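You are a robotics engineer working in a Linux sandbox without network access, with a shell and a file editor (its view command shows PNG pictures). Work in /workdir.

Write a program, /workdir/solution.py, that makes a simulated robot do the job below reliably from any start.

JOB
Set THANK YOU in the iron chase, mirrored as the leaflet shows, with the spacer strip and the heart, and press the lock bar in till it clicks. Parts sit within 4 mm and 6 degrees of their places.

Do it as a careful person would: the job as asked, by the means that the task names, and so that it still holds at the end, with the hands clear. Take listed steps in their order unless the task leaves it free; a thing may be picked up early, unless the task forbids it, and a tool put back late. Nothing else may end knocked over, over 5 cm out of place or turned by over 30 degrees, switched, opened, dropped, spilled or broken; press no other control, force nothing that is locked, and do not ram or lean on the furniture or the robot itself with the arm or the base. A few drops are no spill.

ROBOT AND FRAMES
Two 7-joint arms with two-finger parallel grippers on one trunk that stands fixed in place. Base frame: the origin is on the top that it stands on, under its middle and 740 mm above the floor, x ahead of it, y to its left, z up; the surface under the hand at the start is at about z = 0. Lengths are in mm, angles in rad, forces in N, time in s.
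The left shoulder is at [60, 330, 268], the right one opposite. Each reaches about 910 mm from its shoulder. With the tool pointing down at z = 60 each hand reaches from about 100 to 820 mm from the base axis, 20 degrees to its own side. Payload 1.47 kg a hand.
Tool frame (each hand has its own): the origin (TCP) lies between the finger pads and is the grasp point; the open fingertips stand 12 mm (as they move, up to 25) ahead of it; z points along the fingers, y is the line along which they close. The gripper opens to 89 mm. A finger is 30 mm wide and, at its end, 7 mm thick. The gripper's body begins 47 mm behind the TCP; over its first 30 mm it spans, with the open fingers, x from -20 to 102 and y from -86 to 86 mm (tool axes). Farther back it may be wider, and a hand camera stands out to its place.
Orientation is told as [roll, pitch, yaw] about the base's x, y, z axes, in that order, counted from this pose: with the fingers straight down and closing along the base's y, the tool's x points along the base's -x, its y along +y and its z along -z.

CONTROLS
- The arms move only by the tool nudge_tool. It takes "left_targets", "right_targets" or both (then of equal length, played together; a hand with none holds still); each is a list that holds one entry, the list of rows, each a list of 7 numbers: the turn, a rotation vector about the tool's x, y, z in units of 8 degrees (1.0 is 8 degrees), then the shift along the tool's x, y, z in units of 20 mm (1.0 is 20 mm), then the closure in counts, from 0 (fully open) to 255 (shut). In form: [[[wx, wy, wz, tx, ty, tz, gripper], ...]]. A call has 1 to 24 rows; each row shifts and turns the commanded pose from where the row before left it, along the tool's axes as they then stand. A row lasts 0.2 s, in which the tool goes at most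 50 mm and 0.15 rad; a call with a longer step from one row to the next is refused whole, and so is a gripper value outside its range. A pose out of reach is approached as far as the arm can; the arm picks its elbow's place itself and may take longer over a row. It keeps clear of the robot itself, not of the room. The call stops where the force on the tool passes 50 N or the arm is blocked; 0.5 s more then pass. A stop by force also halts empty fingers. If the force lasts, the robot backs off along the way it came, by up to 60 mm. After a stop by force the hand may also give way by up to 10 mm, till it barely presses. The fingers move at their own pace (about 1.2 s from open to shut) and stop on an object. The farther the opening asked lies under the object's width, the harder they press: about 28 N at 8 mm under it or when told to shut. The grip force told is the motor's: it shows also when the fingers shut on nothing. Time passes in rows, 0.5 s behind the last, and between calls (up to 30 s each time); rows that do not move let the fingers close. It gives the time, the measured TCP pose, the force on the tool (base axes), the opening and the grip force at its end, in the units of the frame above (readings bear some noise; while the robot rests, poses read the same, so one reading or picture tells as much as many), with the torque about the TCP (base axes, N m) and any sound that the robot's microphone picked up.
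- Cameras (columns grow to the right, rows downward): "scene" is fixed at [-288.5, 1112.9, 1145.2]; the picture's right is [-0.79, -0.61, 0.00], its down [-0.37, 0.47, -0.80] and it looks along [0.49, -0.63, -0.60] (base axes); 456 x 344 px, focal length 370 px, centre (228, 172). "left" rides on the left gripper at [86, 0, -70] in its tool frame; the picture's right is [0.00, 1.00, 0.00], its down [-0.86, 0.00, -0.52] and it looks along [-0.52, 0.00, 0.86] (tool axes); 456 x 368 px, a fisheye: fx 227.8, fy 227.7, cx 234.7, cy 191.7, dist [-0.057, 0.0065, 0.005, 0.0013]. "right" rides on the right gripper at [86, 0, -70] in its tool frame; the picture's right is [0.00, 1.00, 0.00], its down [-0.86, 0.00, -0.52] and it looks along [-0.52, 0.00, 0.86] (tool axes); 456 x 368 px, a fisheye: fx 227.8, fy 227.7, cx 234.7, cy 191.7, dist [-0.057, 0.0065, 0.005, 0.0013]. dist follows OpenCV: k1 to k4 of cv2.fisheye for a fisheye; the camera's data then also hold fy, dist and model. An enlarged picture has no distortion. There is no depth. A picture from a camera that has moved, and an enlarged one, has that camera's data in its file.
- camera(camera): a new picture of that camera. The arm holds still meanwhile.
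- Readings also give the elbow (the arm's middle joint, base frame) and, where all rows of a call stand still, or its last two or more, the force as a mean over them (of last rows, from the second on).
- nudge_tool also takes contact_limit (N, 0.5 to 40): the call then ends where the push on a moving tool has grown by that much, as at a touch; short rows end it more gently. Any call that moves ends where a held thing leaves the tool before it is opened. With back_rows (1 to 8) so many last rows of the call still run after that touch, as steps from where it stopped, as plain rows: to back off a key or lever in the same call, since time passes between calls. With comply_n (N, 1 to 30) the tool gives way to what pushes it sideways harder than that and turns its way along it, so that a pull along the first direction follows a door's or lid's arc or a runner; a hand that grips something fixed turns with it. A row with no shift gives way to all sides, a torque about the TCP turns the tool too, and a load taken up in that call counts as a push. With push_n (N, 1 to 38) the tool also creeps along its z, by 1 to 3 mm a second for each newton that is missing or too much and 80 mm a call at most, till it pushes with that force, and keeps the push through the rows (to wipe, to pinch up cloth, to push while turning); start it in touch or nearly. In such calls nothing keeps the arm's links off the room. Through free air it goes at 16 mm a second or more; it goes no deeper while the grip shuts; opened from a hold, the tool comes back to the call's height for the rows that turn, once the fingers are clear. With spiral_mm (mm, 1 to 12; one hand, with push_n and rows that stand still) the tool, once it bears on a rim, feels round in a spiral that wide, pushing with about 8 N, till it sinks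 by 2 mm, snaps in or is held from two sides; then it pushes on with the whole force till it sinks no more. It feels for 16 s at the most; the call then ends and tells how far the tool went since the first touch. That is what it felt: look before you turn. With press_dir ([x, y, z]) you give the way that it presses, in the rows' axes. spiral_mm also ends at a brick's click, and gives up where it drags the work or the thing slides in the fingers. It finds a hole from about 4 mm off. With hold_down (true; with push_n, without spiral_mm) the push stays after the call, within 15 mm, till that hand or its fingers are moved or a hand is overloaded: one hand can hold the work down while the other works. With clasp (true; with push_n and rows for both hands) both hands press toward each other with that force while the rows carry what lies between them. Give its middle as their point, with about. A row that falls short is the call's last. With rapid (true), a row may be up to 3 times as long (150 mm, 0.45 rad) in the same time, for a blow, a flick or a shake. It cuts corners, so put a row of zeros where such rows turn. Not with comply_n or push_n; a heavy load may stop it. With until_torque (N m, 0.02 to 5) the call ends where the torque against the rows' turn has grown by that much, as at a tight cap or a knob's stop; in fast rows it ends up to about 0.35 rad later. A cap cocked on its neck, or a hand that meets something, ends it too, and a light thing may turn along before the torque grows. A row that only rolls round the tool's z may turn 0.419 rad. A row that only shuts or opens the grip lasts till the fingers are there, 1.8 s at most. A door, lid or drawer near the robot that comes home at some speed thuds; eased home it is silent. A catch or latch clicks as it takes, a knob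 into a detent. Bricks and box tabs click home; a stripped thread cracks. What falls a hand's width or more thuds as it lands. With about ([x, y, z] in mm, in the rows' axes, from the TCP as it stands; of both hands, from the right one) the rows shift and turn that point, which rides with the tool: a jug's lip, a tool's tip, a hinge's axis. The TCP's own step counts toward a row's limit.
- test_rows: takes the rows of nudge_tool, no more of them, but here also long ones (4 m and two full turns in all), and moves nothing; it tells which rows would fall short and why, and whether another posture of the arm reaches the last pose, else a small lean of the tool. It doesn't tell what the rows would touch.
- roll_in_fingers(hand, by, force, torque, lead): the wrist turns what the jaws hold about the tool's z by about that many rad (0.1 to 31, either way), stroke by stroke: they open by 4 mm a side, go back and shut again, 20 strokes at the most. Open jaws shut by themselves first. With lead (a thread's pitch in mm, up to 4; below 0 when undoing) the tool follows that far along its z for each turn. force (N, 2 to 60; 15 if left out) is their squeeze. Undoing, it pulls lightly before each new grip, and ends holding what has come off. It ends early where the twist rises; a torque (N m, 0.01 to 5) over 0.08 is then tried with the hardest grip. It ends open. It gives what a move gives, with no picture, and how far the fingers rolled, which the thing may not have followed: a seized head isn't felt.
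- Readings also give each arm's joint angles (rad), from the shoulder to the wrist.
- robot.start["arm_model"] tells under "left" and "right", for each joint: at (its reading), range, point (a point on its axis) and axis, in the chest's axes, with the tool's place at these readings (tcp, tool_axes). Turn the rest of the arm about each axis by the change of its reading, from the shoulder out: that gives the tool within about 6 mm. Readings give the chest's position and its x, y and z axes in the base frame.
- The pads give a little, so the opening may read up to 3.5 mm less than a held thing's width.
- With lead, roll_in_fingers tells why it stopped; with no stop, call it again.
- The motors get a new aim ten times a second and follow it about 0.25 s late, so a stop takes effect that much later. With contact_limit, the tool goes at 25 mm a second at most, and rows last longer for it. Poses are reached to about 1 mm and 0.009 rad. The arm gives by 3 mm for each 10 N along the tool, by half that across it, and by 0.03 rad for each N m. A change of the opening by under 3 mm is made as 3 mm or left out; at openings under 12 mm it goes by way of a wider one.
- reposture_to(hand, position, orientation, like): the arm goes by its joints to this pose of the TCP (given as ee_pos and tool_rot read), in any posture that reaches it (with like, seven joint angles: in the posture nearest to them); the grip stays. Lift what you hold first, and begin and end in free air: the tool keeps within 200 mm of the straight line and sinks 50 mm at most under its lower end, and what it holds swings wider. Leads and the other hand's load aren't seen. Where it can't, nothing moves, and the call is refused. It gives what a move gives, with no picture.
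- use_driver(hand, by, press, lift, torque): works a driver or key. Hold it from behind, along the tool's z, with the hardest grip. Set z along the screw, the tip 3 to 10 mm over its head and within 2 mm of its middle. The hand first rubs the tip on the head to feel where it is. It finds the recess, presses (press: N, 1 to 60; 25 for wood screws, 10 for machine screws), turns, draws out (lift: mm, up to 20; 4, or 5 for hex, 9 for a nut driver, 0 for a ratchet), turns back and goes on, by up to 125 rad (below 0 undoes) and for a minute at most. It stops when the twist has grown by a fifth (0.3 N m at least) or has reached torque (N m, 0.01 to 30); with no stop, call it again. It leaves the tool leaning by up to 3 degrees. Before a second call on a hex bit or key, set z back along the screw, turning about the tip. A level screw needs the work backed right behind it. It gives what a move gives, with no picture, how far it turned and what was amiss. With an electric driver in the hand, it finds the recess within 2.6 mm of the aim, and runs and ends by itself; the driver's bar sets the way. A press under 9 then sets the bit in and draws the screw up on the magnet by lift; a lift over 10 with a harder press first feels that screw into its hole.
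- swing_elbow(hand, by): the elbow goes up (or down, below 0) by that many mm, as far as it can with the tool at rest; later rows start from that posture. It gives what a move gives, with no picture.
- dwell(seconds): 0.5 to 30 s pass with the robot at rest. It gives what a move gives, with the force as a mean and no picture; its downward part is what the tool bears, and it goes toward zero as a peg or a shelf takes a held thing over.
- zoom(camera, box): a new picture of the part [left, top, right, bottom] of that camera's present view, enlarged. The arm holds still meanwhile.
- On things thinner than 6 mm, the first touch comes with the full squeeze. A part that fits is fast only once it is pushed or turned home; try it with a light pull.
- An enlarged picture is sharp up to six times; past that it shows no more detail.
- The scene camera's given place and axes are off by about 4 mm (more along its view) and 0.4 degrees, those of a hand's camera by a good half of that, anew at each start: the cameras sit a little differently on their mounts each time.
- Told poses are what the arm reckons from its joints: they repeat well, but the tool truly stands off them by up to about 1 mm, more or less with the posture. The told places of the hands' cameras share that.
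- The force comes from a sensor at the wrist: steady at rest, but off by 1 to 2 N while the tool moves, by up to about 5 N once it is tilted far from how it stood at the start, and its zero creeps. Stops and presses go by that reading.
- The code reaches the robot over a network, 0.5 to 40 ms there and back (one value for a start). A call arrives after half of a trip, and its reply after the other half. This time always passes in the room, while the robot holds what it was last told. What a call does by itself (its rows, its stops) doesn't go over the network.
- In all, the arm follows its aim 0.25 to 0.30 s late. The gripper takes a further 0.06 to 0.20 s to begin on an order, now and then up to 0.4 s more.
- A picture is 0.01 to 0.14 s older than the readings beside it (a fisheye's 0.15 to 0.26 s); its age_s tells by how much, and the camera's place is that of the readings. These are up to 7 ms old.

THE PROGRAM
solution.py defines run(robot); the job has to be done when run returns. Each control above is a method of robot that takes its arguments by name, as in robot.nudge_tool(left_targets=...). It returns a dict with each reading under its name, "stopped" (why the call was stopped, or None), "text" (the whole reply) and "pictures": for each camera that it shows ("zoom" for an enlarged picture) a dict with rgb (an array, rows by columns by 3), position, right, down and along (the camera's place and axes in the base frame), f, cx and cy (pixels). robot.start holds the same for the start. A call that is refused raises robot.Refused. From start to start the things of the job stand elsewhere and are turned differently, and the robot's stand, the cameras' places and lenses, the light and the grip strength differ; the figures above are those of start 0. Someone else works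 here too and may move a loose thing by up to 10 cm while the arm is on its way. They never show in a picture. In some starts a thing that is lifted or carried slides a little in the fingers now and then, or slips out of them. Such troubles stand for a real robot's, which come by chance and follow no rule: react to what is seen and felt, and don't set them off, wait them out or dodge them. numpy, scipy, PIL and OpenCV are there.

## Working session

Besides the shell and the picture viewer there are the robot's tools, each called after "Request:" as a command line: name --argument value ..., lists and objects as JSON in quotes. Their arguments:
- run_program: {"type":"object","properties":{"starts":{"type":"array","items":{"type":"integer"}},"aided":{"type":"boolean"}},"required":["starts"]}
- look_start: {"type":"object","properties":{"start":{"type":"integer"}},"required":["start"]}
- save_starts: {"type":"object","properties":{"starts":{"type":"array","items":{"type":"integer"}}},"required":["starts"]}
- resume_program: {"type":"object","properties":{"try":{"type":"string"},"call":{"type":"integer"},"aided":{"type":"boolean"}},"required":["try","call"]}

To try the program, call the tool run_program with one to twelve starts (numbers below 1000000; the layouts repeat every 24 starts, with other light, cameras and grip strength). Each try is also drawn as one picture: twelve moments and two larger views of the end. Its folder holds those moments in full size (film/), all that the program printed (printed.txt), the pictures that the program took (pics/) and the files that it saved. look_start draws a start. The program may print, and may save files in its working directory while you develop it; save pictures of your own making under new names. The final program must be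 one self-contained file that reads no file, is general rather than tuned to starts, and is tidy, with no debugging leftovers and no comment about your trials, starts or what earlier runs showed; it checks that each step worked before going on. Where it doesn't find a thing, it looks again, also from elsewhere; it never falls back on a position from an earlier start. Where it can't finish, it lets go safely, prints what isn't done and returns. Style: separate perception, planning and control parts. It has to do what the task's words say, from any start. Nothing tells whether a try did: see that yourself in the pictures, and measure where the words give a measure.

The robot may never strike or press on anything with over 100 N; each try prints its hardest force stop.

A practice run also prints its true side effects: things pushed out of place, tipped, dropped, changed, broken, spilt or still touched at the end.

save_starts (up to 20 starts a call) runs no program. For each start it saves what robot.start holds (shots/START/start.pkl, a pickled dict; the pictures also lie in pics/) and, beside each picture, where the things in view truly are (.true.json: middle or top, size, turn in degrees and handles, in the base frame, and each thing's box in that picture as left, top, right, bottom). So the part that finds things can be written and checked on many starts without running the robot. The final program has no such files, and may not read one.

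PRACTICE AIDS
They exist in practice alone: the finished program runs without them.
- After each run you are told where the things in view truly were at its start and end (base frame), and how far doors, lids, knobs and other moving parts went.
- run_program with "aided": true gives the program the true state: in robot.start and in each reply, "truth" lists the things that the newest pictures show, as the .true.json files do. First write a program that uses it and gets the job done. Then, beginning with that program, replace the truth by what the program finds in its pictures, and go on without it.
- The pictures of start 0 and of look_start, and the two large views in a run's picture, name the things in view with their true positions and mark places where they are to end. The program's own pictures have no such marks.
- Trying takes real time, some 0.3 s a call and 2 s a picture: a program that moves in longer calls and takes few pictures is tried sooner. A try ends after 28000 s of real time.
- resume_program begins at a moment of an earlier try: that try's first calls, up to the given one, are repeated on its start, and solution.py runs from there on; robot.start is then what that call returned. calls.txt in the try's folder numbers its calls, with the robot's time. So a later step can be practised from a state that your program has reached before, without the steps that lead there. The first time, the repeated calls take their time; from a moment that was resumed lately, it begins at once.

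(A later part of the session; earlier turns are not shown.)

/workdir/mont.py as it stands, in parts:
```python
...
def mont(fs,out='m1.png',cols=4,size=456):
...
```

View /workdir/m1.png

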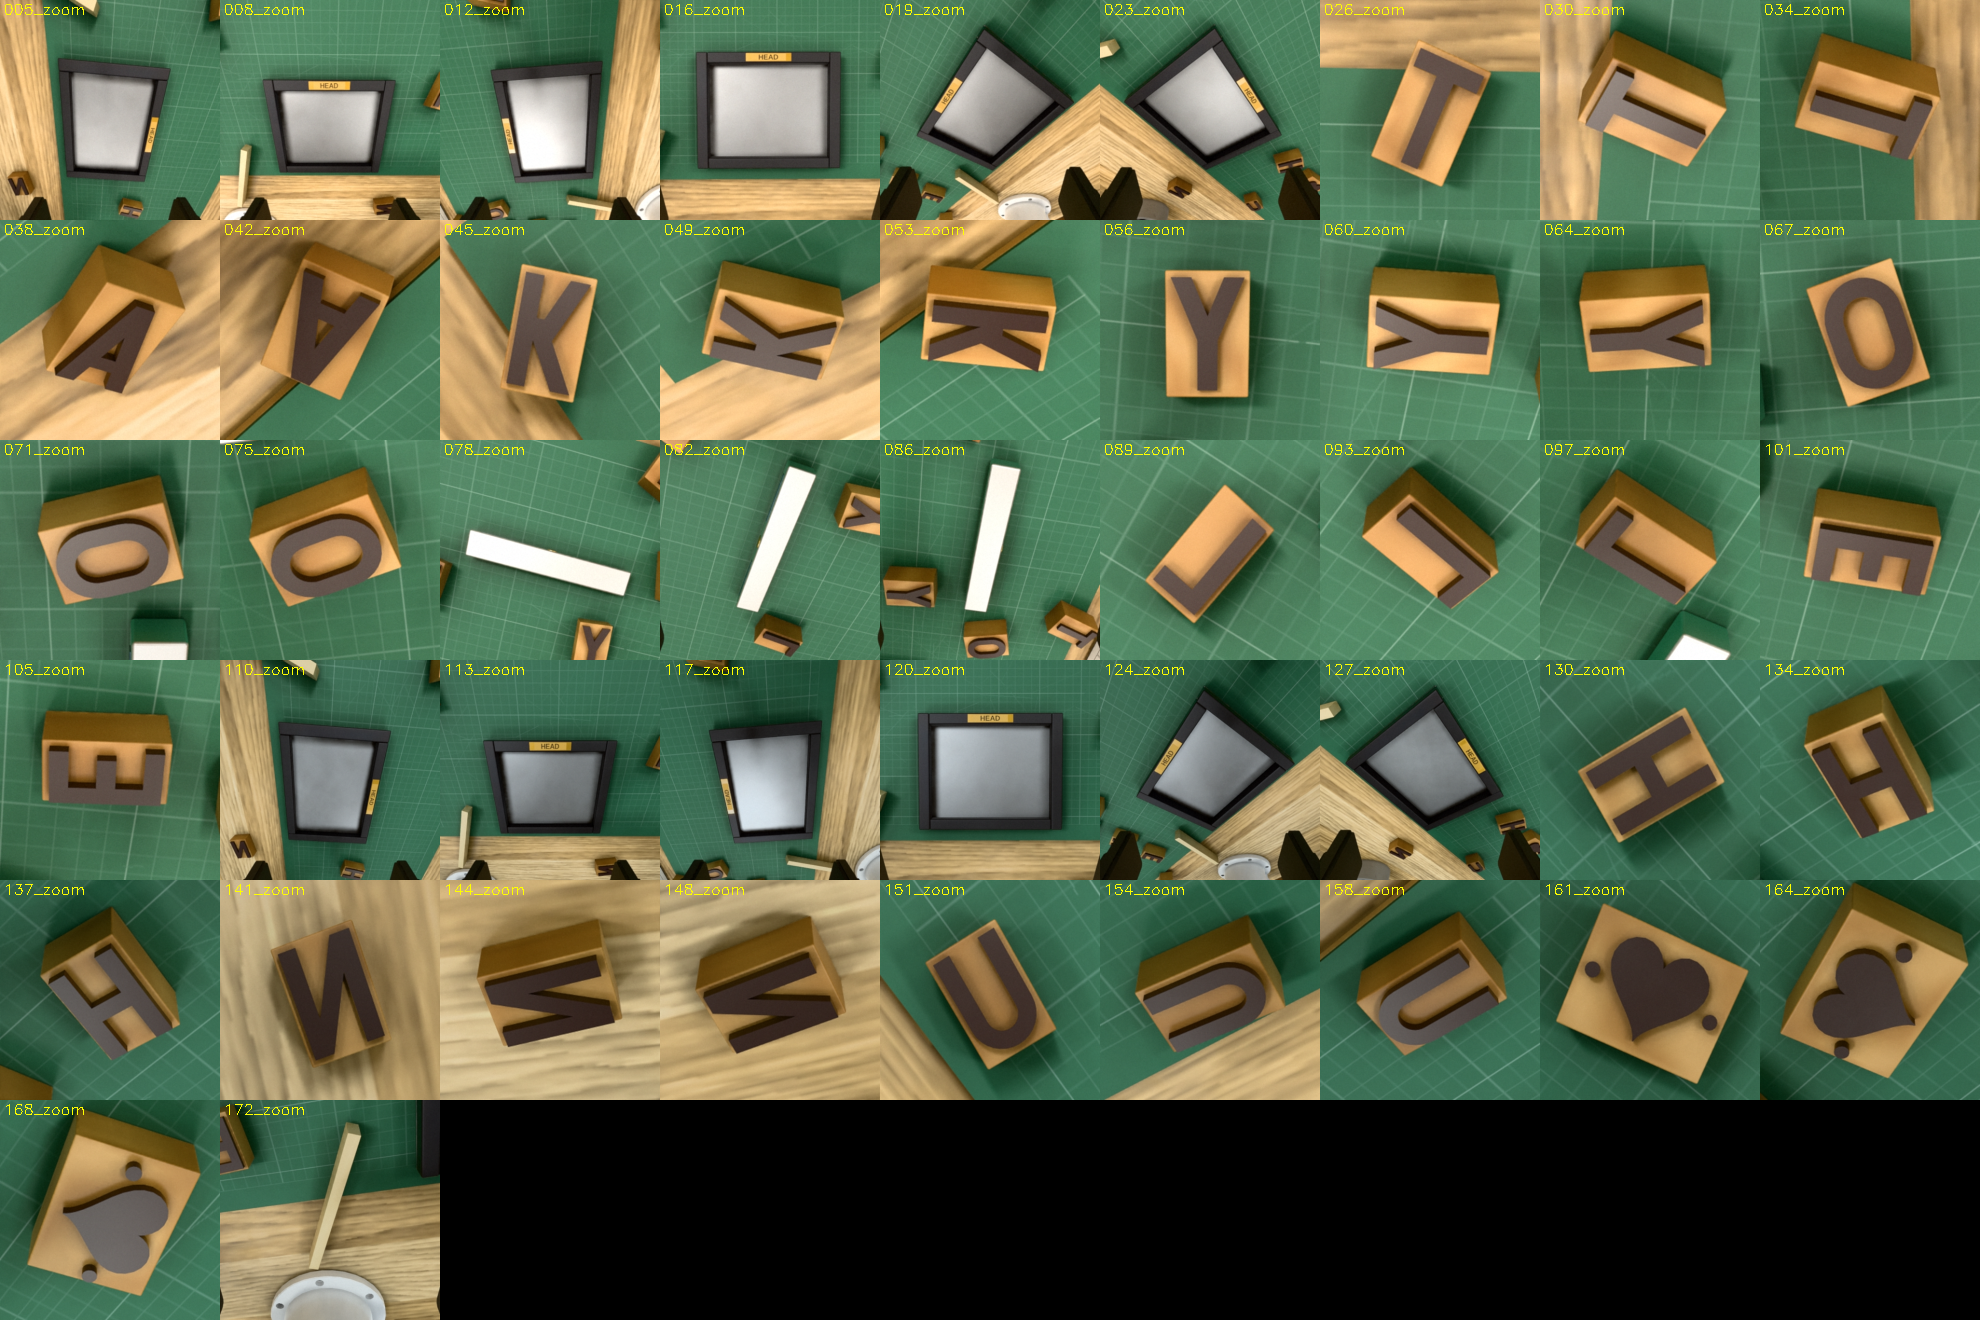

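```bash
mkdir -p /workdir/dev; cd /workdir/dev; cat > fit0.py <<'E'
import numpy as np, cv2, pickle
from scipy.optimize import least_squares
np.set_printoptions(precision=2,suppress=True,linewidth=160)
def rot(v): return cv2.Rodrigues(np.asarray(v,float))[0]
def pose(R,t):
    T=np.eye(4);T[:3,:3]=R;T[:3,3]=t;return T
def delta(x): return pose(rot(np.array(x[3:6])/100),x[:3])
class View:
    def __init__(s,p,side):
        s.side=side;s.rgb=p['rgb'];A=np.c_[p['right'],p['down'],p['along']];u,_,v=np.linalg.svd(A)
        s.T=pose(u@v,p['position']);s.f=p['f'];s.c=np.array([p['cx'],p['cy']])
        s.im=np.sqrt(cv2.GaussianBlur(s.rgb.astype(np.float32),(0,0),.6)+4)
def box_edges(lo,hi,step,r,margin=2):
    P=[];N1=[];N2=[];E=np.eye(3);lo=np.array(lo,float);hi=np.array(hi,float)
    for a in range(3):
        b,c=(a+1)%3,(a+2)%3
        n=step[a]
        for sb in(-1,1):
            for sc in(-1,1):
                p=np.zeros((n,3));p[:,a]=np.linspace(lo[a]+margin,hi[a]-margin,n);p[:,b]=(hi if sb>0 else lo)[b];p[:,c]=(hi if sc>0 else lo)[c]
                P.append(p);N1.append(np.tile(E[b]*sb,(n,1)));N2.append(np.tile(E[c]*sc,(n,1)))
    return np.vstack(P),np.vstack(N1),np.vstack(N2)
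def contour(P,N1,N2,eye,r):
    v=eye-P;v/=np.linalg.norm(v,axis=1)[:,None];a=(v*N1).sum(1);b=(v*N2).sum(1);t=np.cross(N1,N2)
    m=np.cross(t,v);m/=np.linalg.norm(m,axis=1)[:,None];m*=np.sign((m*(N1+N2)).sum(1))[:,None]
    both=(a>0)&(b>0);m[both]=(N1+N2)[both]/2**.5
    return P-r*(N1+N2)+r*m,t,(np.maximum(a,b)>0.05)&(np.minimum(abs(a),abs(b))>.04),both
def hidden(P,eye,boxes):
    d=eye-P;h=np.zeros(len(P),bool)
    for lo,hi in boxes:
        a=(np.array(lo)+.5-P)/d;b=(np.array(hi)-.5-P)/d
        n=np.minimum(a,b).max(1);f=np.maximum(a,b).min(1);h|=(n<f)&(f>0)
    return h
def project(V,C,P):
    q=(P-C[:3,3])@C[:3,:3];return q[:,:2]/q[:,2:]*V.f+V.c
def search(V,uv,tg,rng):
    n=np.c_[-tg[:,1],tg[:,0]];s=np.arange(-rng-1,rng+1.01,.5)
    pr=0
    for k in(-2,0,2):
        g=(uv[:,None]+n[:,None]*s[None,:,None]+tg[:,None]*k).astype(np.float32)
        pr=pr+cv2.remap(V.im,g[...,0],g[...,1],cv2.INTER_LINEAR,borderMode=cv2.BORDER_REPLICATE)/3
    g=np.linalg.norm(pr[:,2:]-pr[:,:-2],axis=2);s=s[1:-1]
    i=np.clip((g*np.exp(-.5*(s/rng)**2)).argmax(1),1,len(s)-2);j=np.arange(len(i))
    a,b,c=g[j,i-1],g[j,i],g[j,i+1];ok=(b>=a)&(b>=c)&(b>.25)
    o=s[i]+.5*np.clip(.5*(a-c)/(a-2*b+c-1e-9),-1,1)
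    return uv+n*o[:,None],n,ok&(uv>3).all(1)&(uv<452).all(1),b
def draw(V,C,P,ok=None,k=2):
    im=cv2.resize(V.rgb[...,::-1],None,fx=k,fy=k,interpolation=cv2.INTER_CUBIC)
    for u in project(V,C,P): cv2.circle(im,tuple(np.round((u+.5)*k-.5).astype(int)),1,(0,0,255),-1)
    return im
E
cat > geo1.py <<'E'
from fit0 import *
import sys;sys.path.insert(0,'..');from mont import mont
LOG,TR=pickle.load(open('../runs/006_start0/log.pkl','rb'))
Vs=[View(z,s) for n,s,z,p,R in LOG if n=='chase']
def model(d):
    W,H,Z,w,h,fl=d
    P,N1,N2=box_edges([-W/2,-H/2,0],[W/2,H/2,Z],[20,20,2],0)
    Q,M1,M2=box_edges([-w/2,-h/2,fl],[w/2,h/2,Z],[20,20,2],0,6)
    top=Q[:,2]==Z
    M1=np.where(abs(M1[:,2:])>0,M1,-M1)[top];M2=np.where(abs(M2[:,2:])>0,M2,-M2)[top]
    L,L1,L2=box_edges([-25,h/2+1,0],[25,H/2-1,Z+.4],[8,3,1],0)
    return np.r_[P,Q[top]],np.r_[N1,M1],np.r_[N2,M2]
x=np.zeros(6+12+6);x[18:]=[168,136,18.5,142,110,2];x0=x.copy()
T0=pose(rot([0,0,-np.pi/2]),[295,150,8])
def pts(x,V):
    T=T0@delta(x);C=np.linalg.inv(T)@V.T@delta(x[6:12] if V.side=='left' else x[12:18])
    P,t,vis,both=contour(*model(x[18:]),C[:3,3],.6);return C,P,t,vis,both
for rng in (10,8,6,4,3,2,2):
    M=[]
    for V in Vs:
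        C,P,t,vis,both=pts(x,V);uv=project(V,C,P);tg=project(V,C,P+t)-uv;tg/=np.linalg.norm(tg,axis=1)[:,None]
        m,n,ok,b=search(V,uv,tg,rng);M.append((m,n,ok&vis))
    def res(x):
        r=[]
        for V,(m,n,ok) in zip(Vs,M):
            C,P,*_=pts(x,V);r.append(((project(V,C,P)-m)*n).sum(1)[ok])
        return np.r_[np.concatenate(r),(x-x0)[:18]*.05,(x-x0)[18:]*.2]
    s=least_squares(res,x,loss='cauchy',f_scale=max(.4,rng/5));x=s.x
    print(rng,x[:6],x[6:12],x[12:18],x[18:],np.median(abs(s.fun)),len(s.fun))
ims=[]
for V in Vs[:2]+Vs[4:6]:
    C,P,t,vis,_=pts(x,V);ims.append(draw(V,C,P[vis]))
mont(ims,'../m1.png',2,912)
np.save('cal0.npy',x)
E
python3 geo1.py
```

```text
10 [-0.71  0.72 19.17 -0.84  0.4   0.14] [-1.64  1.58 -4.45 -0.06  0.86 -0.16] [-1.16  1.11 -4.15  0.16  0.29  0.15] [167.19 135.62   0.69 142.46 109.94   2.  ] 0.7628209935457188 1875
8 [-0.72  0.68 20.18 -0.58  0.38  0.18] [-1.91  1.72 -5.48 -0.15  0.99 -0.15] [-1.    1.48 -5.21  0.21  0.25  0.08] [167.73 136.04  -0.06 142.8  110.59   2.  ] 0.6644767609858568 1926
6 [-0.72  0.7  19.81 -0.35  0.32  0.14] [-2.08  1.04 -5.25 -0.33  1.02 -0.1 ] [-1.05  1.01 -5.    0.11  0.25  0.18] [167.77 135.98  -0.05 143.   110.9    2.  ] 0.5707788884418683 1874
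4 [-0.7   0.75 19.42 -0.3   0.24  0.04] [-2.03  0.45 -5.21 -0.49  0.99 -0.05] [-0.85  0.48 -5.06 -0.03  0.16  0.3 ] [167.95 136.08   0.02 143.35 111.21   2.  ] 0.4617331515239244 1762
3 [-0.7   0.82 19.37 -0.43  0.18 -0.05] [-1.91  0.34 -5.07 -0.5   0.95  0.01] [-1.   -0.04 -5.04 -0.2   0.2   0.44] [168.04 136.09  -0.1  143.41 111.4    2.  ] 0.3988956324511985 1695
2 [-0.66  0.92 19.2  -0.77  0.16 -0.01] [-1.6  -0.14 -4.87 -0.64  0.88 -0.03] [-1.05 -0.51 -4.95 -0.33  0.24  0.43] [168.09 135.98  -0.17 143.48 111.35   2.  ] 0.2940044073976813 1472
2 [-0.63  0.97 19.02 -0.85  0.17  0.01] [-1.35 -0.49 -4.62 -0.75  0.81 -0.06] [-1.06 -0.93 -4.78 -0.45  0.26  0.39] [168.02 135.86  -0.1  143.42 111.35   2.  ] 0.28689830531566746 1522
```

View /workdir/m1.png

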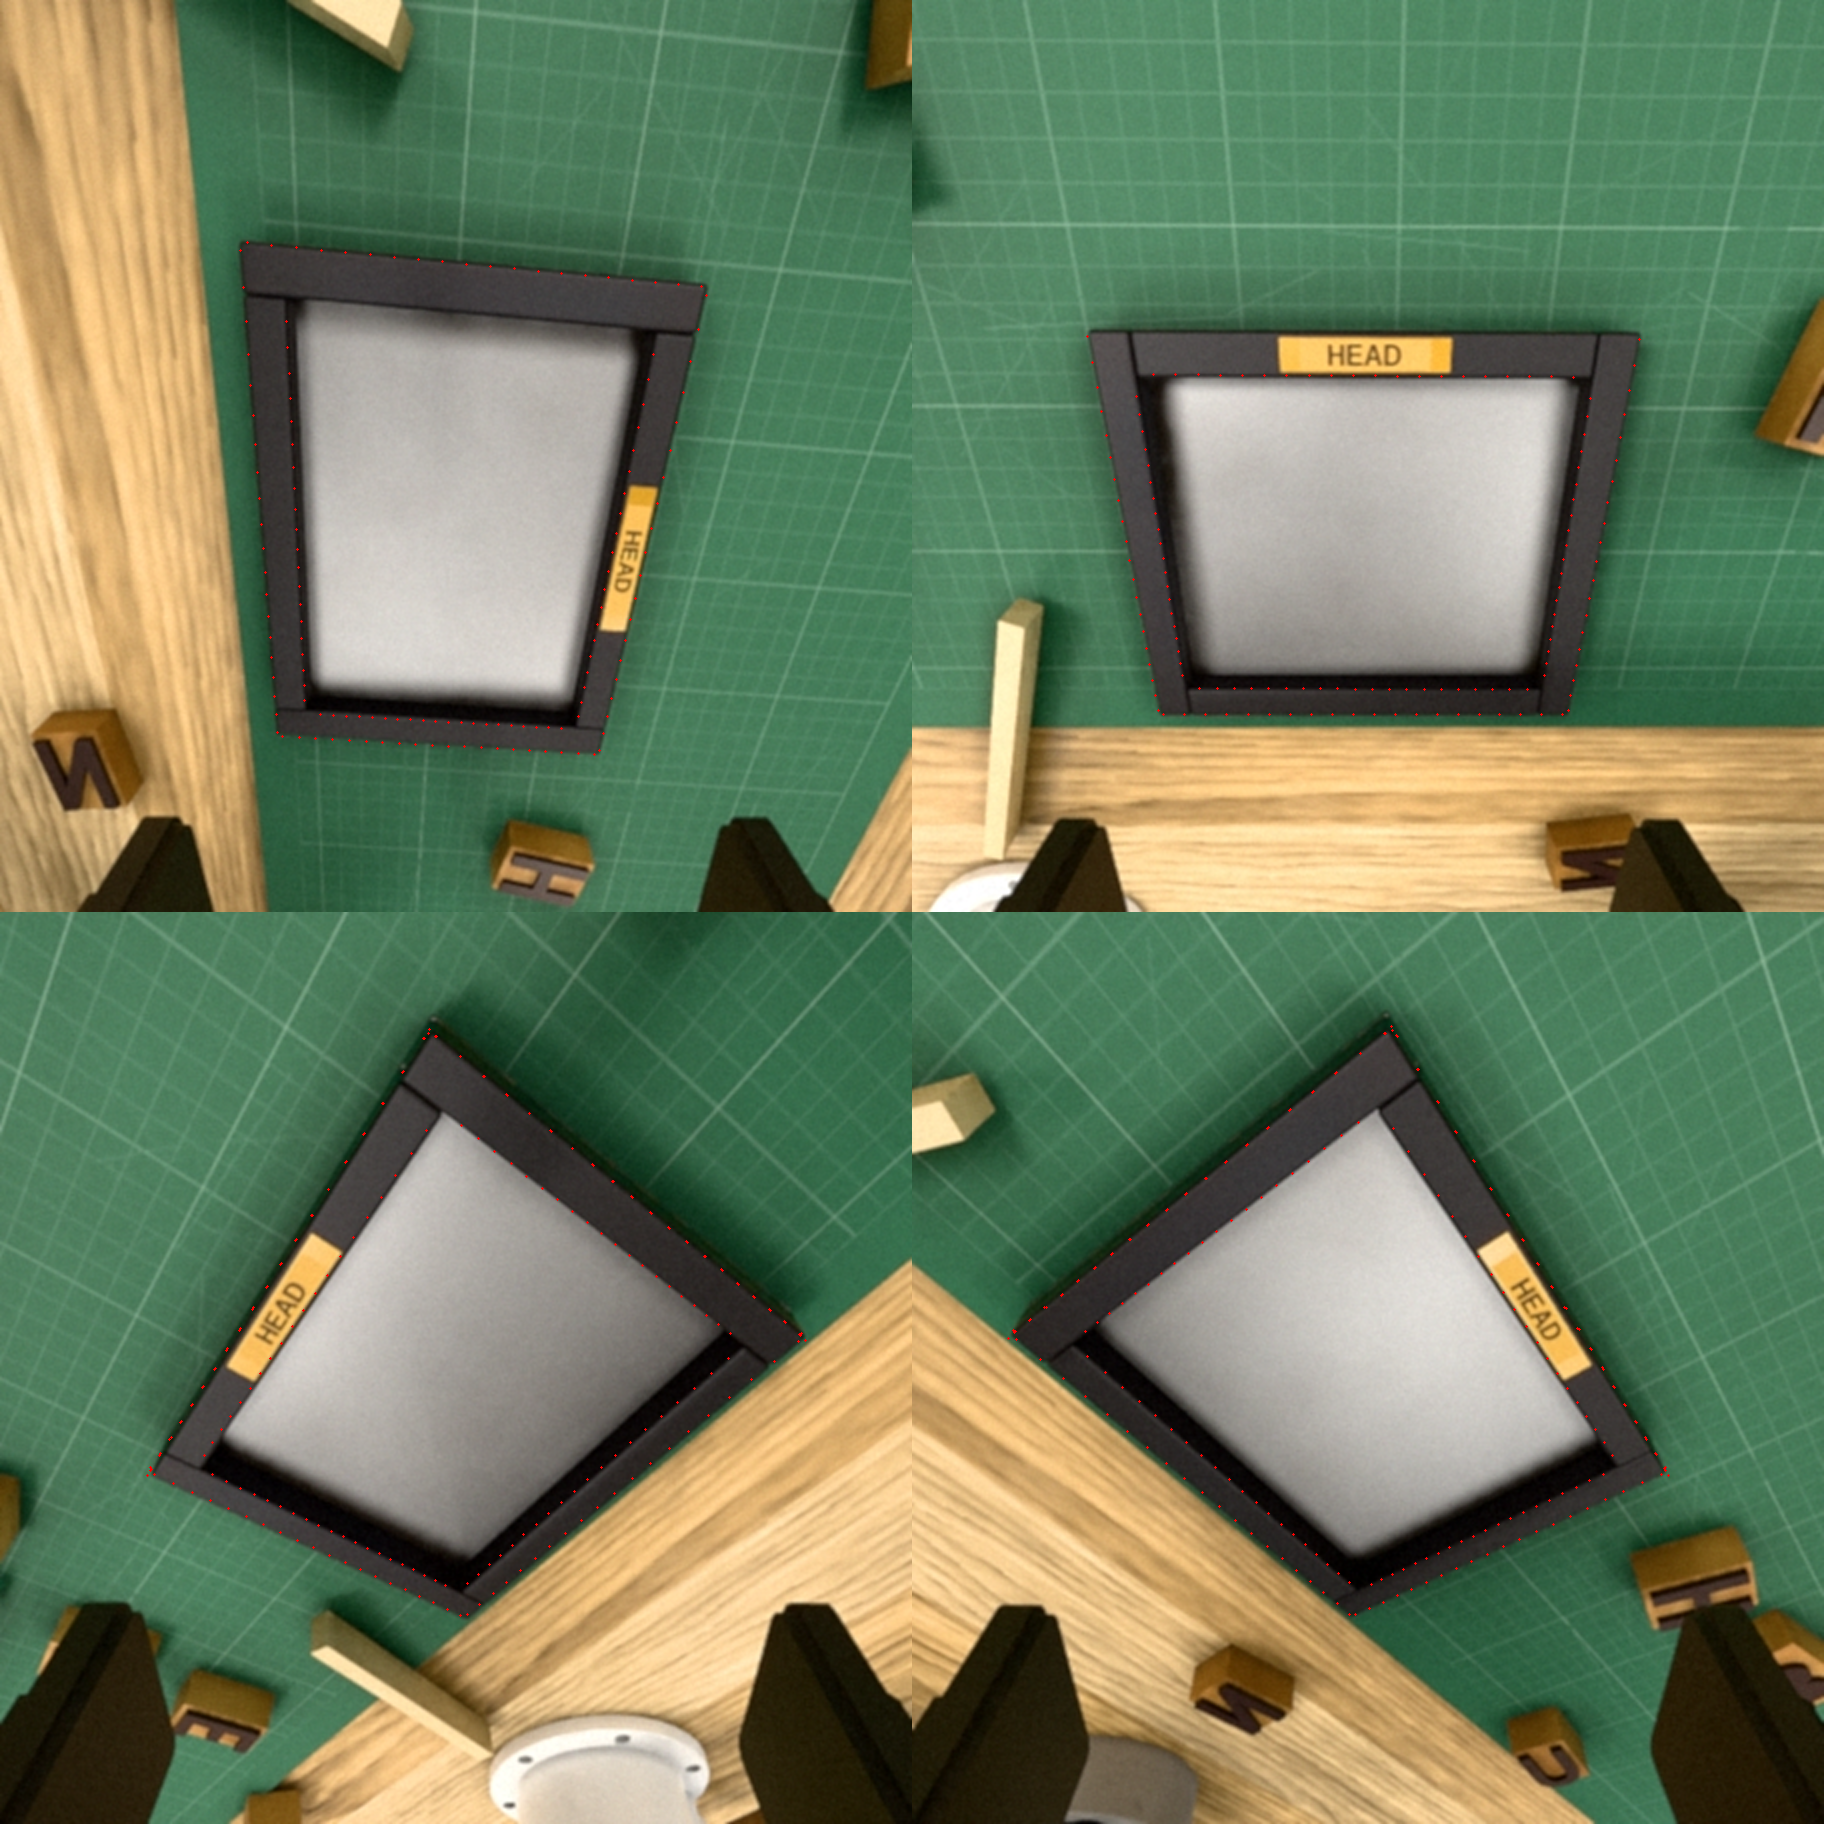

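```bash
cd /workdir/dev; sed -i "s/s.c=np.array(\[p\['cx'\],p\['cy'\]\])/s.c=np.array([p['cx'],p['cy']])-.5/" fit0.py; cat >> fit0.py <<'E'
import json
def load(f,side):
    d=json.load(open(f[:-4]+'.json'));d['rgb']=cv2.imread(f)[...,::-1].copy();return View(d,side)
E
python3 - <<'E'
s=open('geo1.py').read()
s=s.replace("return np.r_[P,Q[top]],np.r_[N1,M1],np.r_[N2,M2]","t=P[:,2]==Z\n    return np.r_[P[t],Q[top]],np.r_[N1[t],M1],np.r_[N2[t],M2]")
s=s.replace("[20,20,2]","[40,40,2]")
s=s.replace("def model","Vs+=[load(f'../runs/005_start0/pics/{i:03d}_zoom.png','left') for i in (4,5,6,9,10,11,13,14,15,18,19,20)]\ndef model")
s=s.replace("x0=x.copy()","x0=x.copy();x[8]=x[14]=-4;x[21:23]=[143.4,111.3]")
s=s.replace("(x-x0)[18:]*.2]","(x-x0)[18:]*[.2,.2,50,.2,.2,1]]").replace("Vs[:2]+Vs[4:6]","[Vs[i] for i in (13,16,19,23)]").replace("2,912","4,456").replace("P[vis]))","P[vis],k=1))")
s=s.replace("np.save","""for V,(m,n,ok) in zip(Vs,M):
    C,P,*_=pts(x,V);r=((project(V,C,P)-m)*n).sum(1);r[~ok]=np.nan
    print(V.side[0],np.nanmedian(r.reshape(-1,40),axis=1)*np.linalg.norm(C[:3,3])/V.f)
np.save""")
open('geo1.py','w').write(s)
E
python3 -W ignore geo1.py
```

```text
10 [-0.85  0.33  2.2  -0.48  0.51  0.31] [-1.81  2.67 -5.38  0.21  0.81 -0.23] [-0.88  3.07 -5.67  0.76  0.12 -0.08] [167.61 136.09  18.5  142.7  110.83   2.  ] 0.7860489192212993 4751
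8 [-0.9   0.35  2.16 -0.43  0.54  0.38] [-1.62  2.11 -5.52 -0.02  0.78 -0.39] [-1.16  2.69 -5.6   0.63  0.2  -0.11] [167.68 136.1   18.5  142.73 110.95   2.  ] 0.7396082409910056 4876
6 [-0.91  0.37  1.87 -0.38  0.51  0.41] [-1.5   1.51 -5.33 -0.19  0.73 -0.45] [-1.28  1.83 -5.16  0.39  0.21 -0.12] [167.64 136.11  18.5  142.8  111.09   2.  ] 0.6310196446936175 4730
4 [-0.91  0.36  1.63 -0.28  0.51  0.37] [-1.21  1.35 -5.25 -0.21  0.61 -0.46] [-1.28  1.42 -4.99  0.3   0.17 -0.05] [167.68 136.22  18.5  142.95 111.29   2.  ] 0.5013621697485879 4470
3 [-0.91  0.36  1.39 -0.23  0.48  0.34] [-1.13  1.17 -5.18 -0.25  0.56 -0.46] [-1.48  0.79 -4.84  0.13  0.23 -0.03] [167.76 136.33  18.5  143.04 111.5    2.  ] 0.4254478509949707 4255
2 [-0.92  0.37  1.18 -0.23  0.43  0.28] [-1.01  0.98 -5.06 -0.28  0.5  -0.44] [-1.67  0.39 -4.62  0.05  0.27  0.01] [167.78 136.36  18.5  143.07 111.65   2.  ] 0.36313518082943974 3827
2 [-0.91  0.37  1.05 -0.19  0.4   0.28] [-1.06  0.93 -4.93 -0.27  0.52 -0.44] [-1.69  0.13 -4.5  -0.01  0.28 -0.01] [167.76 136.35  18.5  143.06 111.72   2.  ] 0.36106185393101564 3834
l [ 0.16  0.05  0.67 -0.33 -0.07 -0.18   nan -0.48]
l [ 0.28   nan -0.08  0.41  0.15  0.52  0.03  0.33]
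l [ 0.57 -0.3  -0.54  0.54 -0.47  0.3  -0.26   nan]
l [-0.66  0.1   0.33  0.58 -0.32 -0.12  0.61 -0.02]
l [ 0.39 -0.81 -0.52 -0.1  -0.05  0.76  0.08  0.23]
l [ 0.38 -0.85  0.01 -0.32  0.11  0.75 -0.03 -0.05]
r [-0.19  0.3   0.47 -0.73  0.17 -0.28   nan  0.02]
r [-0.8    nan -0.36 -0.15  0.97 -0.11  0.43 -0.14]
r [-1.29  0.36  0.03 -0.02  1.64 -1.08 -0.79   nan]
r [ 0.01 -0.14 -0.08  0.56 -0.02 -0.05 -0.03  0.06]
r [ 0.51  0.44  0.08  0.09  1.17 -0.67 -0.4   0.07]
r [ 0.79 -0.03 -0.03 -0.17  1.12 -0.17 -0.06 -0.12]
l [  nan -0.34  0.08  0.38 -0.46  0.35 -0.1   0.32]
l [  nan -0.26 -0.06   nan   nan  0.08 -0.1    nan]
l [  nan -0.2    nan -0.02   nan  0.15   nan   nan]
l [ 0.05  0.26  0.41 -0.04  0.08 -0.11   nan -0.72]
l [  nan -0.03   nan  0.01   nan  0.02   nan -0.15]
l [-0.03   nan   nan  0.    0.02   nan   nan -0.03]
l [-0.25   nan -0.47  0.77  0.49  0.29  0.39 -0.05]
l [ 0.     nan   nan -0.01 -0.04   nan   nan -0.01]
l [-0.02   nan -0.02   nan  0.04   nan  0.2    nan]
l [ 0.33  0.3  -0.6   0.47 -0.11 -0.12 -0.28   nan]
l [ 0.16   nan -0.1    nan   nan   nan -0.06   nan]
l [  nan -0.01  0.06   nan   nan  0.04  0.     nan]
```

View /workdir/m1.png

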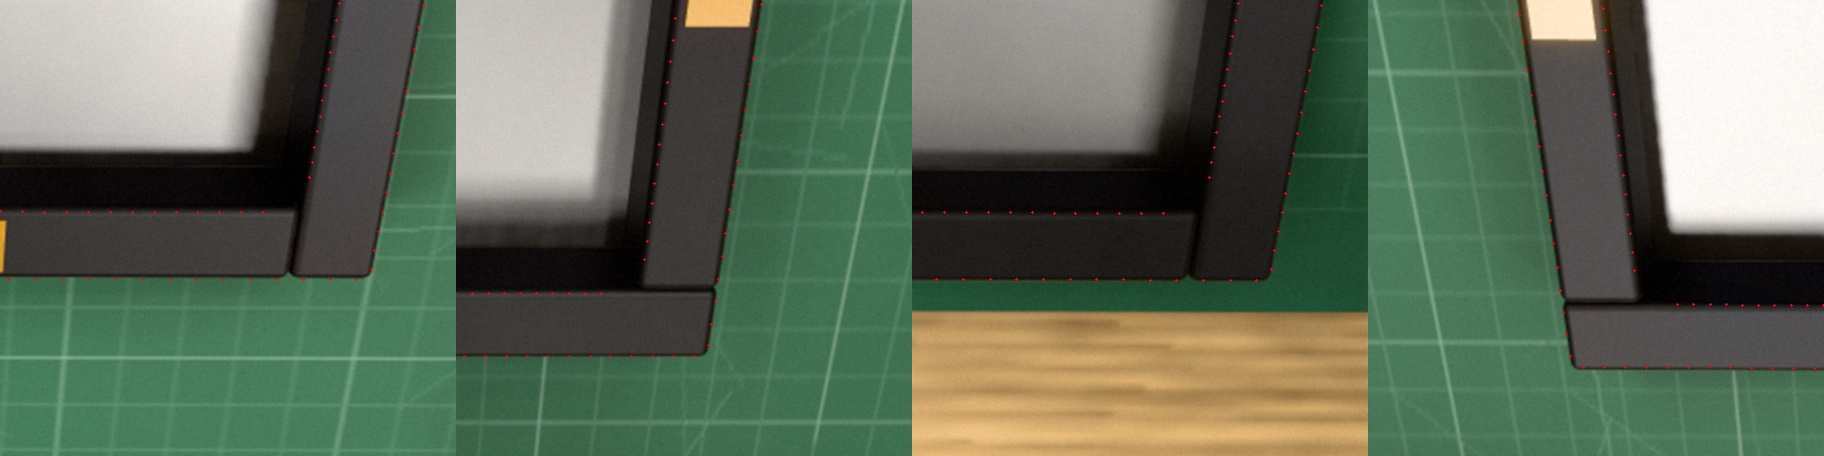

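```bash
cd /workdir/dev; cat > geo2.py <<'E'
from fit0 import *
import sys;sys.path.insert(0,'..');from mont import mont
LOG,TR=pickle.load(open('../runs/006_start0/log.pkl','rb'));cal=np.load('cal0.npy')
CAL={'left':delta(cal[6:12]),'right':delta(cal[12:18])}
def fitfree(Vs,T0,model,d0,dw,r,rngs,filt=None):
    n=len(Vs);x=np.r_[np.zeros(6*n),d0];x0=x.copy()
    def pts(x,i):
        V=Vs[i];C=np.linalg.inv(T0@delta(x[6*i:6*i+6]))@V.T@CAL[V.side]
        P,t,vis,both=contour(*model(x[6*n:]),C[:3,3],r if r is not None else x[-1]);return C,P,t,vis,both
    for rng in rngs:
        M=[]
        for i,V in enumerate(Vs):
            C,P,t,vis,both=pts(x,i);uv=project(V,C,P);tg=project(V,C,P+t)-uv;tg/=np.linalg.norm(tg,axis=1)[:,None]
            m,nn,ok,b=search(V,uv,tg,rng);M.append((m,nn,ok&vis))
        def res(x):
            r=[]
            for i,(V,(m,nn,ok)) in enumerate(zip(Vs,M)):
                C,P,*_=pts(x,i);r.append(((project(V,C,P)-m)*nn).sum(1)[ok])
            return np.r_[np.concatenate(r),(x-x0)[:6*n]*.3,(x-x0)[6*n:]*dw]
        s=least_squares(res,x,loss='cauchy',f_scale=max(.3,rng/5));x=s.x
    print(x[6*n:],np.median(abs(s.fun)),len(s.fun))
    return x,pts
if __name__=='__main__':
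    Vs=[View(z,s) for n,s,z,p,R in LOG if n=='chase']
    def model(d):
        W,H,w,h,r=d;Z=19
        P,N1,N2=box_edges([-W/2,-H/2,0],[W/2,H/2,Z],[40,40,2],0)
        Q,M1,M2=box_edges([-w/2,-h/2,0],[w/2,h/2,Z],[40,40,2],0,6)
        top=Q[:,2]==Z;t=P[:,2]==Z
        M1=np.where(abs(M1[:,2:])>0,M1,-M1)[top];M2=np.where(abs(M2[:,2:])>0,M2,-M2)[top]
        return np.r_[P[t],Q[top]],np.r_[N1[t],M1],np.r_[N2[t],M2]
    fitfree(Vs,pose(rot([0,0,-np.pi/2]),[294.3,150.3,9]),model,[168,136,143.5,111.5,.6],np.array([30,.1,.1,.1,.1]),None,(6,4,3,2,2))
    out={};ims=[]
    for n,t in TR.items():
        if 'block' not in n or ' a ' in n: continue
        Vs=[View(z,s) for m,s,z,p,R in LOG if m==n]
        def model(d): return box_edges([-d[0]/2,-d[1]/2,0],[d[0]/2,d[1]/2,d[2]],[14,20,8],0)
        T0=pose(rot([0,0,np.radians(t['yaw'])]),[*t['centre'][:2],t['foot_top_z'][0]+.7])
        print(n,t['size'],end=' ')
        x,pts=fitfree(Vs,T0,model,[t['size'][0],42,20.],np.array([.3,30,.3]),.6,(12,9,6,4,3,2))
        for i,V in enumerate(Vs[:2]):
            C,P,_,vis,_=pts(x,i);ims.append(draw(V,C,P[vis],k=1))
        out[n]=[(V,pts(x,i)[0]) for i,V in enumerate(Vs)]
    pickle.dump(out,open('blk.pkl','wb'))
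    mont(ims,'../m1.png',7,280)
E
time python3 -W ignore geo2.py
```

```text
[163.66 133.   145.65 114.65  -6.47] 0.11319210286605459 2967
letter t block [27.0, 42.0, 23.0] [27.2  42.   19.92] 0.11850573942910397 268
letter h block [28.0, 42.0, 23.0] [28.11 42.   19.92] 0.10270622418835344 277
letter n block [29.0, 42.0, 23.0] [29.04 42.   21.01] 0.08979745216930474 269
letter k block [26.0, 42.0, 23.0] [26.67 42.   20.22] 0.0889670869858933 217
letter y block [28.0, 42.0, 23.0] [28.58 42.   19.91] 0.09221440950749246 244
letter o block [30.0, 42.0, 23.0] [30.56 42.   19.95] 0.09656900504342783 272
letter u block [28.0, 42.0, 23.0] [27.6  42.   20.38] 0.11879044821533655 220
heart block [54.0, 42.0, 23.0] [53.46 42.   19.85] 0.08789653496762814 299
letter l block [22.0, 42.0, 23.0] [22.93 42.   19.79] 0.09434813113125678 238
letter e block [24.0, 42.0, 23.0] [24.79 42.   20.12] 0.09128090435886903 165
real	0m52.400s
user	0m57.761s
sys	0m0.415s
```

View /workdir/m1.png

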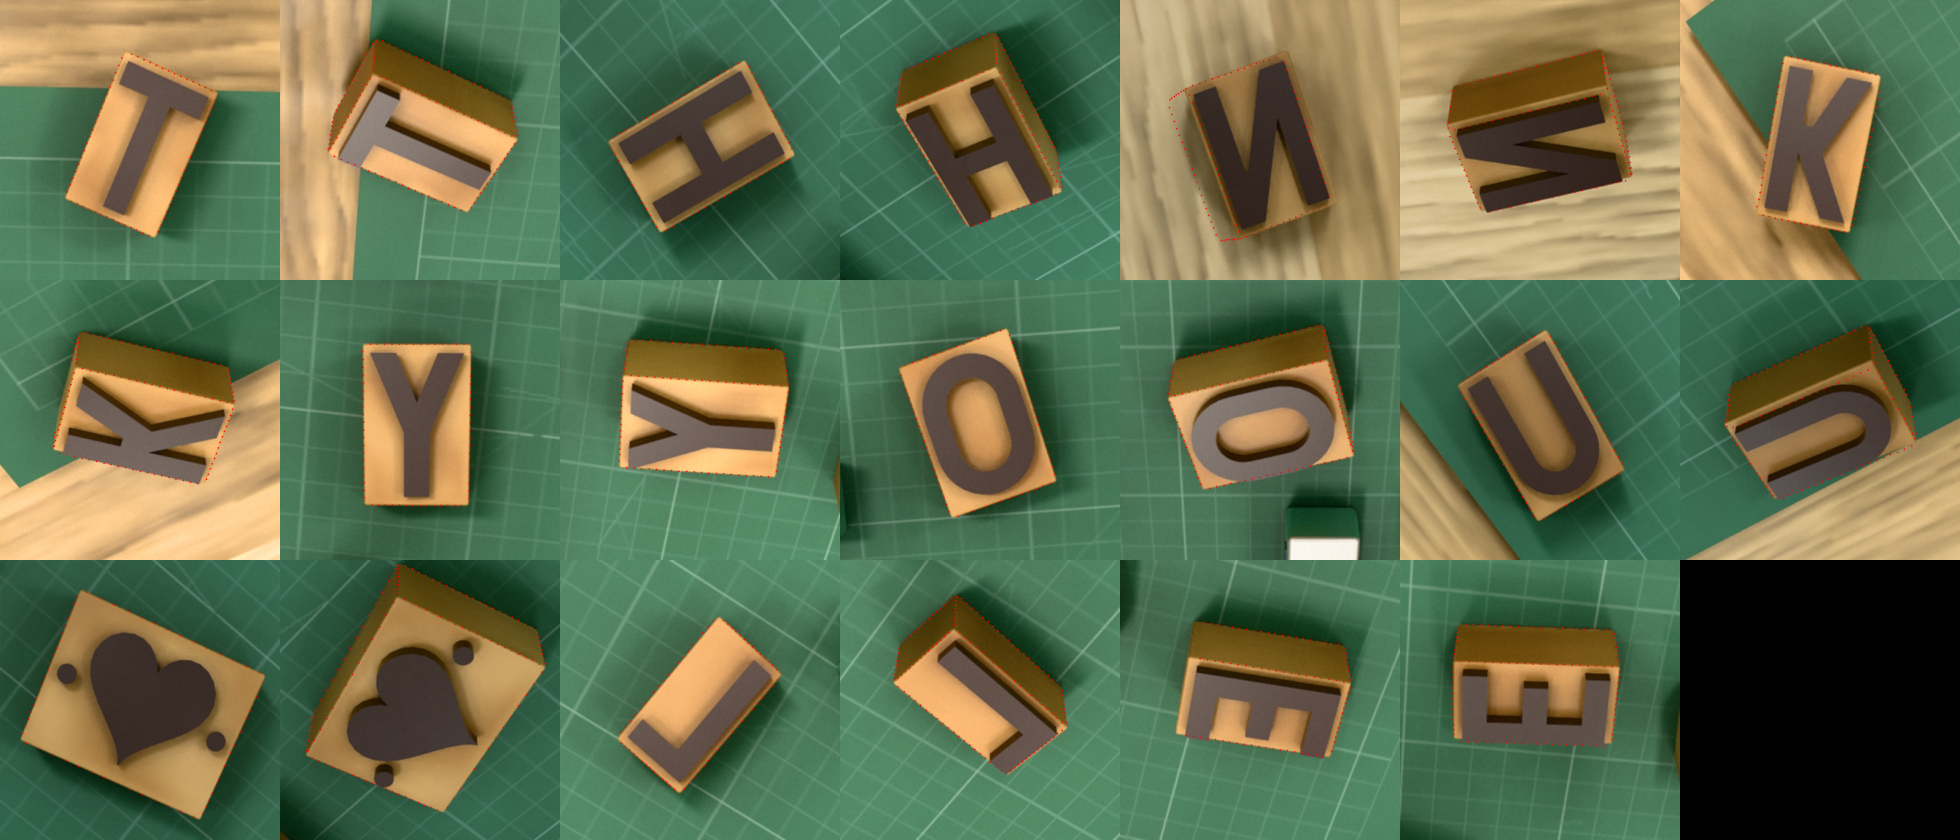

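```bash
cd /workdir/dev; cat > geo3.py <<'E'
from geo2 import *
def fitflat(V,T0,w,h,z,zc):
    x=np.r_[np.zeros(6),w];x0=x.copy()
    def pts(x):
        C=np.linalg.inv(T0@delta(x))@V.T@CAL[V.side]
        P,N1,N2=box_edges([-x[6]/2,-h/2,0],[x[6]/2,h/2,z],[30,40,8],0);k=P[:,2]==z
        return C,*contour(P[k],N1[k],N2[k],C[:3,3],.5)
    for rng in (12,9,6,4,3,2):
        C,P,t,vis,both=pts(x);uv=project(V,C,P);tg=project(V,C,P+t)-uv;tg/=np.linalg.norm(tg,axis=1)[:,None]
        m,nn,ok,b=search(V,uv,tg,rng)
        def res(x):
            C,P,*_=pts(x);return np.r_[((project(V,C,P)-m)*nn).sum(1)[ok&vis],(x-x0)*[.1,.1,.3,30,30,.1,zc]]
        x=least_squares(res,x,loss='cauchy',f_scale=max(.3,rng/5)).x
    return x,pts(x)[0]
ims=[];k=10
for n,t in TR.items():
    if 'block' not in n or ' a ' in n: continue
    V=[View(z,s) for m,s,z,p,R in LOG if m==n][0]
    T0=pose(rot([0,0,np.radians(t['yaw'])]),[*t['centre'][:2],t['foot_top_z'][0]+.7])
    if ' n ' in n: T0=T0@delta([0,0,0,0,0,0])
    x,C=fitflat(V,T0,t['size'][0],42,20,.1)
    if ' n ' in n: T0=T0@delta(x);x,C=fitflat(V,T0,t['size'][0],42,20,.1)
    print(n,x)
    gx,gy=np.meshgrid(np.arange(-280,281)/k,-np.arange(-230,231)/k)
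    uv=project(V,C,np.c_[gx.ravel(),gy.ravel(),np.full(gx.size,23.3)]).astype(np.float32).reshape(*gx.shape,2)
    im=cv2.remap(V.rgb,uv[...,0],uv[...,1],cv2.INTER_CUBIC)
    f=im.astype(np.float32);d=cv2.GaussianBlur(f[...,0]-f[...,2],(0,0),1);inside=(abs(gx)<x[6]/2-.9)&(abs(gy)<20.1)
    lo,hi=np.percentile(d[inside],[20,75]);m=((d<lo*.6+hi*.4)&inside).astype(np.uint8)
    im=im[...,::-1].copy()
    for c in cv2.findContours(m,cv2.RETR_LIST,cv2.CHAIN_APPROX_NONE)[0]:
        if cv2.contourArea(c)<500: continue
        p=cv2.approxPolyDP(c,3.5,True)[:,0];cv2.polylines(im,[p],True,(0,0,255))
        print('   ',' '.join(f'({(a-280)/k:.1f},{(230-b)/k:.1f})' for a,b in p))
    ims.append(im)
mont(ims,'../m1.png',5,380)
def model(d):
        W,H,w,h=d;Z=19
        P,N1,N2=box_edges([-W/2,-H/2,0],[W/2,H/2,Z],[40,40,2],0)
        Q,M1,M2=box_edges([-w/2,-h/2,0],[w/2,h/2,Z],[40,40,2],0,6)
        top=Q[:,2]==Z;t=P[:,2]==Z
        M1=np.where(abs(M1[:,2:])>0,M1,-M1)[top];M2=np.where(abs(M2[:,2:])>0,M2,-M2)[top]
        return np.r_[P[t],Q[top]],np.r_[N1[t],M1],np.r_[N2[t],M2]
Vs=[View(z,s) for n,s,z,p,R in LOG if n=='chase']
for V in Vs: fitfree([V],pose(rot([0,0,-np.pi/2]),[294.3,150.3,9]),model,[168,136,143.5,111.5],np.array([300,.1,.1,.1]),.6,(6,4,3,2,2))
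E
time python3 -W ignore geo3.py
```

```text
letter t block [ 0.16 -0.66 -1.06 -0.   -0.   -0.29 27.26]
    (-11.4,18.7) (-11.4,12.7) (-3.3,12.4) (-3.2,-17.7) (-2.9,-18.4) (2.7,-18.4) (3.2,-17.5) (3.5,12.1) (5.0,12.6) (11.4,12.7) (11.5,18.6)
letter h block [-0.63  0.1   0.88 -0.   -0.   -0.19 28.09]
    (-11.8,18.3) (-11.9,-18.2) (-5.9,-18.1) (-5.8,-4.8) (-5.2,-3.8) (-3.5,-3.1) (2.3,-3.0) (5.8,-3.5) (5.9,-18.2) (11.7,-18.3) (11.9,18.1) (5.9,18.1) (5.8,3.4) (-2.8,3.0) (-5.8,3.4) (-5.9,18.2)
letter n block [ 0.   -0.    0.02 -0.   -0.   -0.   26.32]
    (-12.2,18.4) (-12.2,-18.4) (-6.1,-18.2) (5.6,5.1) (6.0,-18.1) (11.7,-18.3) (12.1,-12.3) (11.8,18.4) (5.2,18.2) (-5.3,-2.8) (-5.8,-2.6) (-5.8,-0.3) (-6.8,1.7) (-6.9,18.2)
letter k block [ 0.16  0.94  1.68  0.    0.    0.8  26.13]
    (-10.5,18.4) (-1.7,1.7) (-10.7,-18.2) (-4.4,-18.4) (2.4,-4.8) (4.5,-4.9) (4.8,-5.7) (4.9,-18.2) (10.8,-18.3) (10.8,18.2) (4.9,18.2) (4.6,4.5) (4.2,4.3) (-4.4,18.4)
letter y block [-0.61 -0.7   2.15 -0.   -0.    0.24 28.57]
    (-11.7,18.5) (-12.0,17.9) (-3.5,-1.6) (-3.3,-18.1) (3.1,-18.4) (3.5,-17.3) (3.5,-2.0) (12.0,18.1) (11.3,18.5) (5.5,18.4) (1.9,10.6) (0.4,8.6) (0.0,9.3) (-0.8,9.1) (-5.5,18.4)
letter o block [-0.65 -0.49  1.81 -0.    0.    0.64 30.56]
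    (-1.0,12.3) (1.4,12.2) (4.2,11.0) (6.3,8.6) (7.1,6.0) (6.7,-7.6) (4.3,-10.8) (0.1,-12.3) (-2.5,-11.8) (-4.6,-10.5) (-6.3,-8.3) (-7.0,-5.9) (-6.8,6.8) (-4.6,10.6)
    (-0.1,18.5) (-2.8,18.2) (-6.8,16.6) (-9.3,14.7) (-11.2,12.3) (-13.0,7.7) (-13.2,-5.6) (-12.0,-10.6) (-8.6,-15.1) (-4.1,-17.7) (0.6,-18.4) (4.8,-17.5) (7.2,-16.3) (11.0,-12.6) (13.0,-7.8) (13.3,1.1) (13.0,7.8) (10.7,13.0) (8.4,15.4) (5.6,17.2) (2.8,18.2)
letter u block [ 0.06  0.67  1.67 -0.   -0.   -0.06 27.59]
    (-11.4,18.4) (-11.7,-6.6) (-10.8,-11.1) (-7.7,-15.4) (-4.2,-17.6) (0.7,-18.4) (4.6,-17.5) (9.0,-14.2) (11.5,-8.9) (11.6,18.3) (6.2,18.5) (5.6,18.1) (5.5,-8.0) (3.1,-11.4) (-0.7,-12.3) (-3.6,-11.0) (-5.5,-7.7) (-5.6,18.2)
heart block [-0.48  0.35  1.67 -0.    0.    0.12 53.44]
    (20.8,2.5) (19.3,1.4) (19.0,-0.7) (20.3,-2.3) (22.2,-2.5) (23.6,-1.4) (23.9,0.8) (22.7,2.2)
    (-21.3,2.6) (-23.2,1.9) (-24.0,0.4) (-23.4,-1.7) (-21.6,-2.6) (-19.7,-1.9) (-18.9,-0.4) (-19.6,1.8)
    (-12.1,15.4) (-14.7,13.5) (-16.5,10.6) (-17.1,7.0) (-16.2,2.9) (-13.2,-1.5) (-2.6,-11.8) (0.1,-16.0) (3.5,-10.7) (12.7,-2.0) (15.9,2.2) (17.1,7.0) (16.3,11.1) (14.5,13.6) (12.2,15.3) (9.5,16.2) (6.6,16.1) (3.8,14.9) (0.3,11.3) (-4.0,15.0) (-6.6,16.1) (-9.6,16.2)
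letter l block [ 0.4  -0.8   1.74 -0.   -0.    0.69 22.57]
    (9.0,18.5) (3.8,18.6) (3.0,18.2) (2.9,-11.8) (2.4,-12.2) (-9.0,-12.3) (-9.3,-17.4) (-8.9,-18.4) (7.2,-18.5) (9.2,-18.1) (9.4,16.9)
letter e block [-0.84 -0.76  0.09 -0.    0.    0.35 24.6 ]
    (-9.4,12.7) (3.6,12.4) (3.4,3.3) (-7.1,2.9) (-6.9,-2.8) (3.5,-3.1) (3.8,-8.3) (3.4,-12.2) (-9.7,-12.1) (-9.8,10.9)
    (-11.4,20.0) (-11.4,-20.0) (-9.5,-20.0) (-9.7,-18.7) (-9.3,-18.3) (8.1,-18.4) (11.4,-17.7) (11.4,18.8) (-9.4,18.7) (-9.7,20.0)
[168.   137.09 141.15 112.16] 0.06621915339888039 253
[168.   146.83 143.61 110.79] 0.11651069929444412 251
[168.   136.88 141.24 112.09] 0.08871856907368779 256
[168.   135.5  144.63 113.19] 0.11464513329295654 286
[168.   135.66 143.31 110.81] 0.12111493121077654 261
[168.   135.62 143.04 111.11] 0.098426527369389 267
[168.   137.05 141.54 112.34] 0.06472576189478882 263
[168.   146.71 143.06 110.52] 0.08928237257084708 251
[168.   136.88 141.41 112.01] 0.08205201698068176 259
[168.   137.67 144.68 113.21] 0.07908575929616013 292
[168.   138.3  143.34 113.83] 0.12867055838585256 252
[168.   135.76 142.98 111.04] 0.10939581432483893 274
real	0m5.526s
user	0m6.499s
sys	0m0.158s
```

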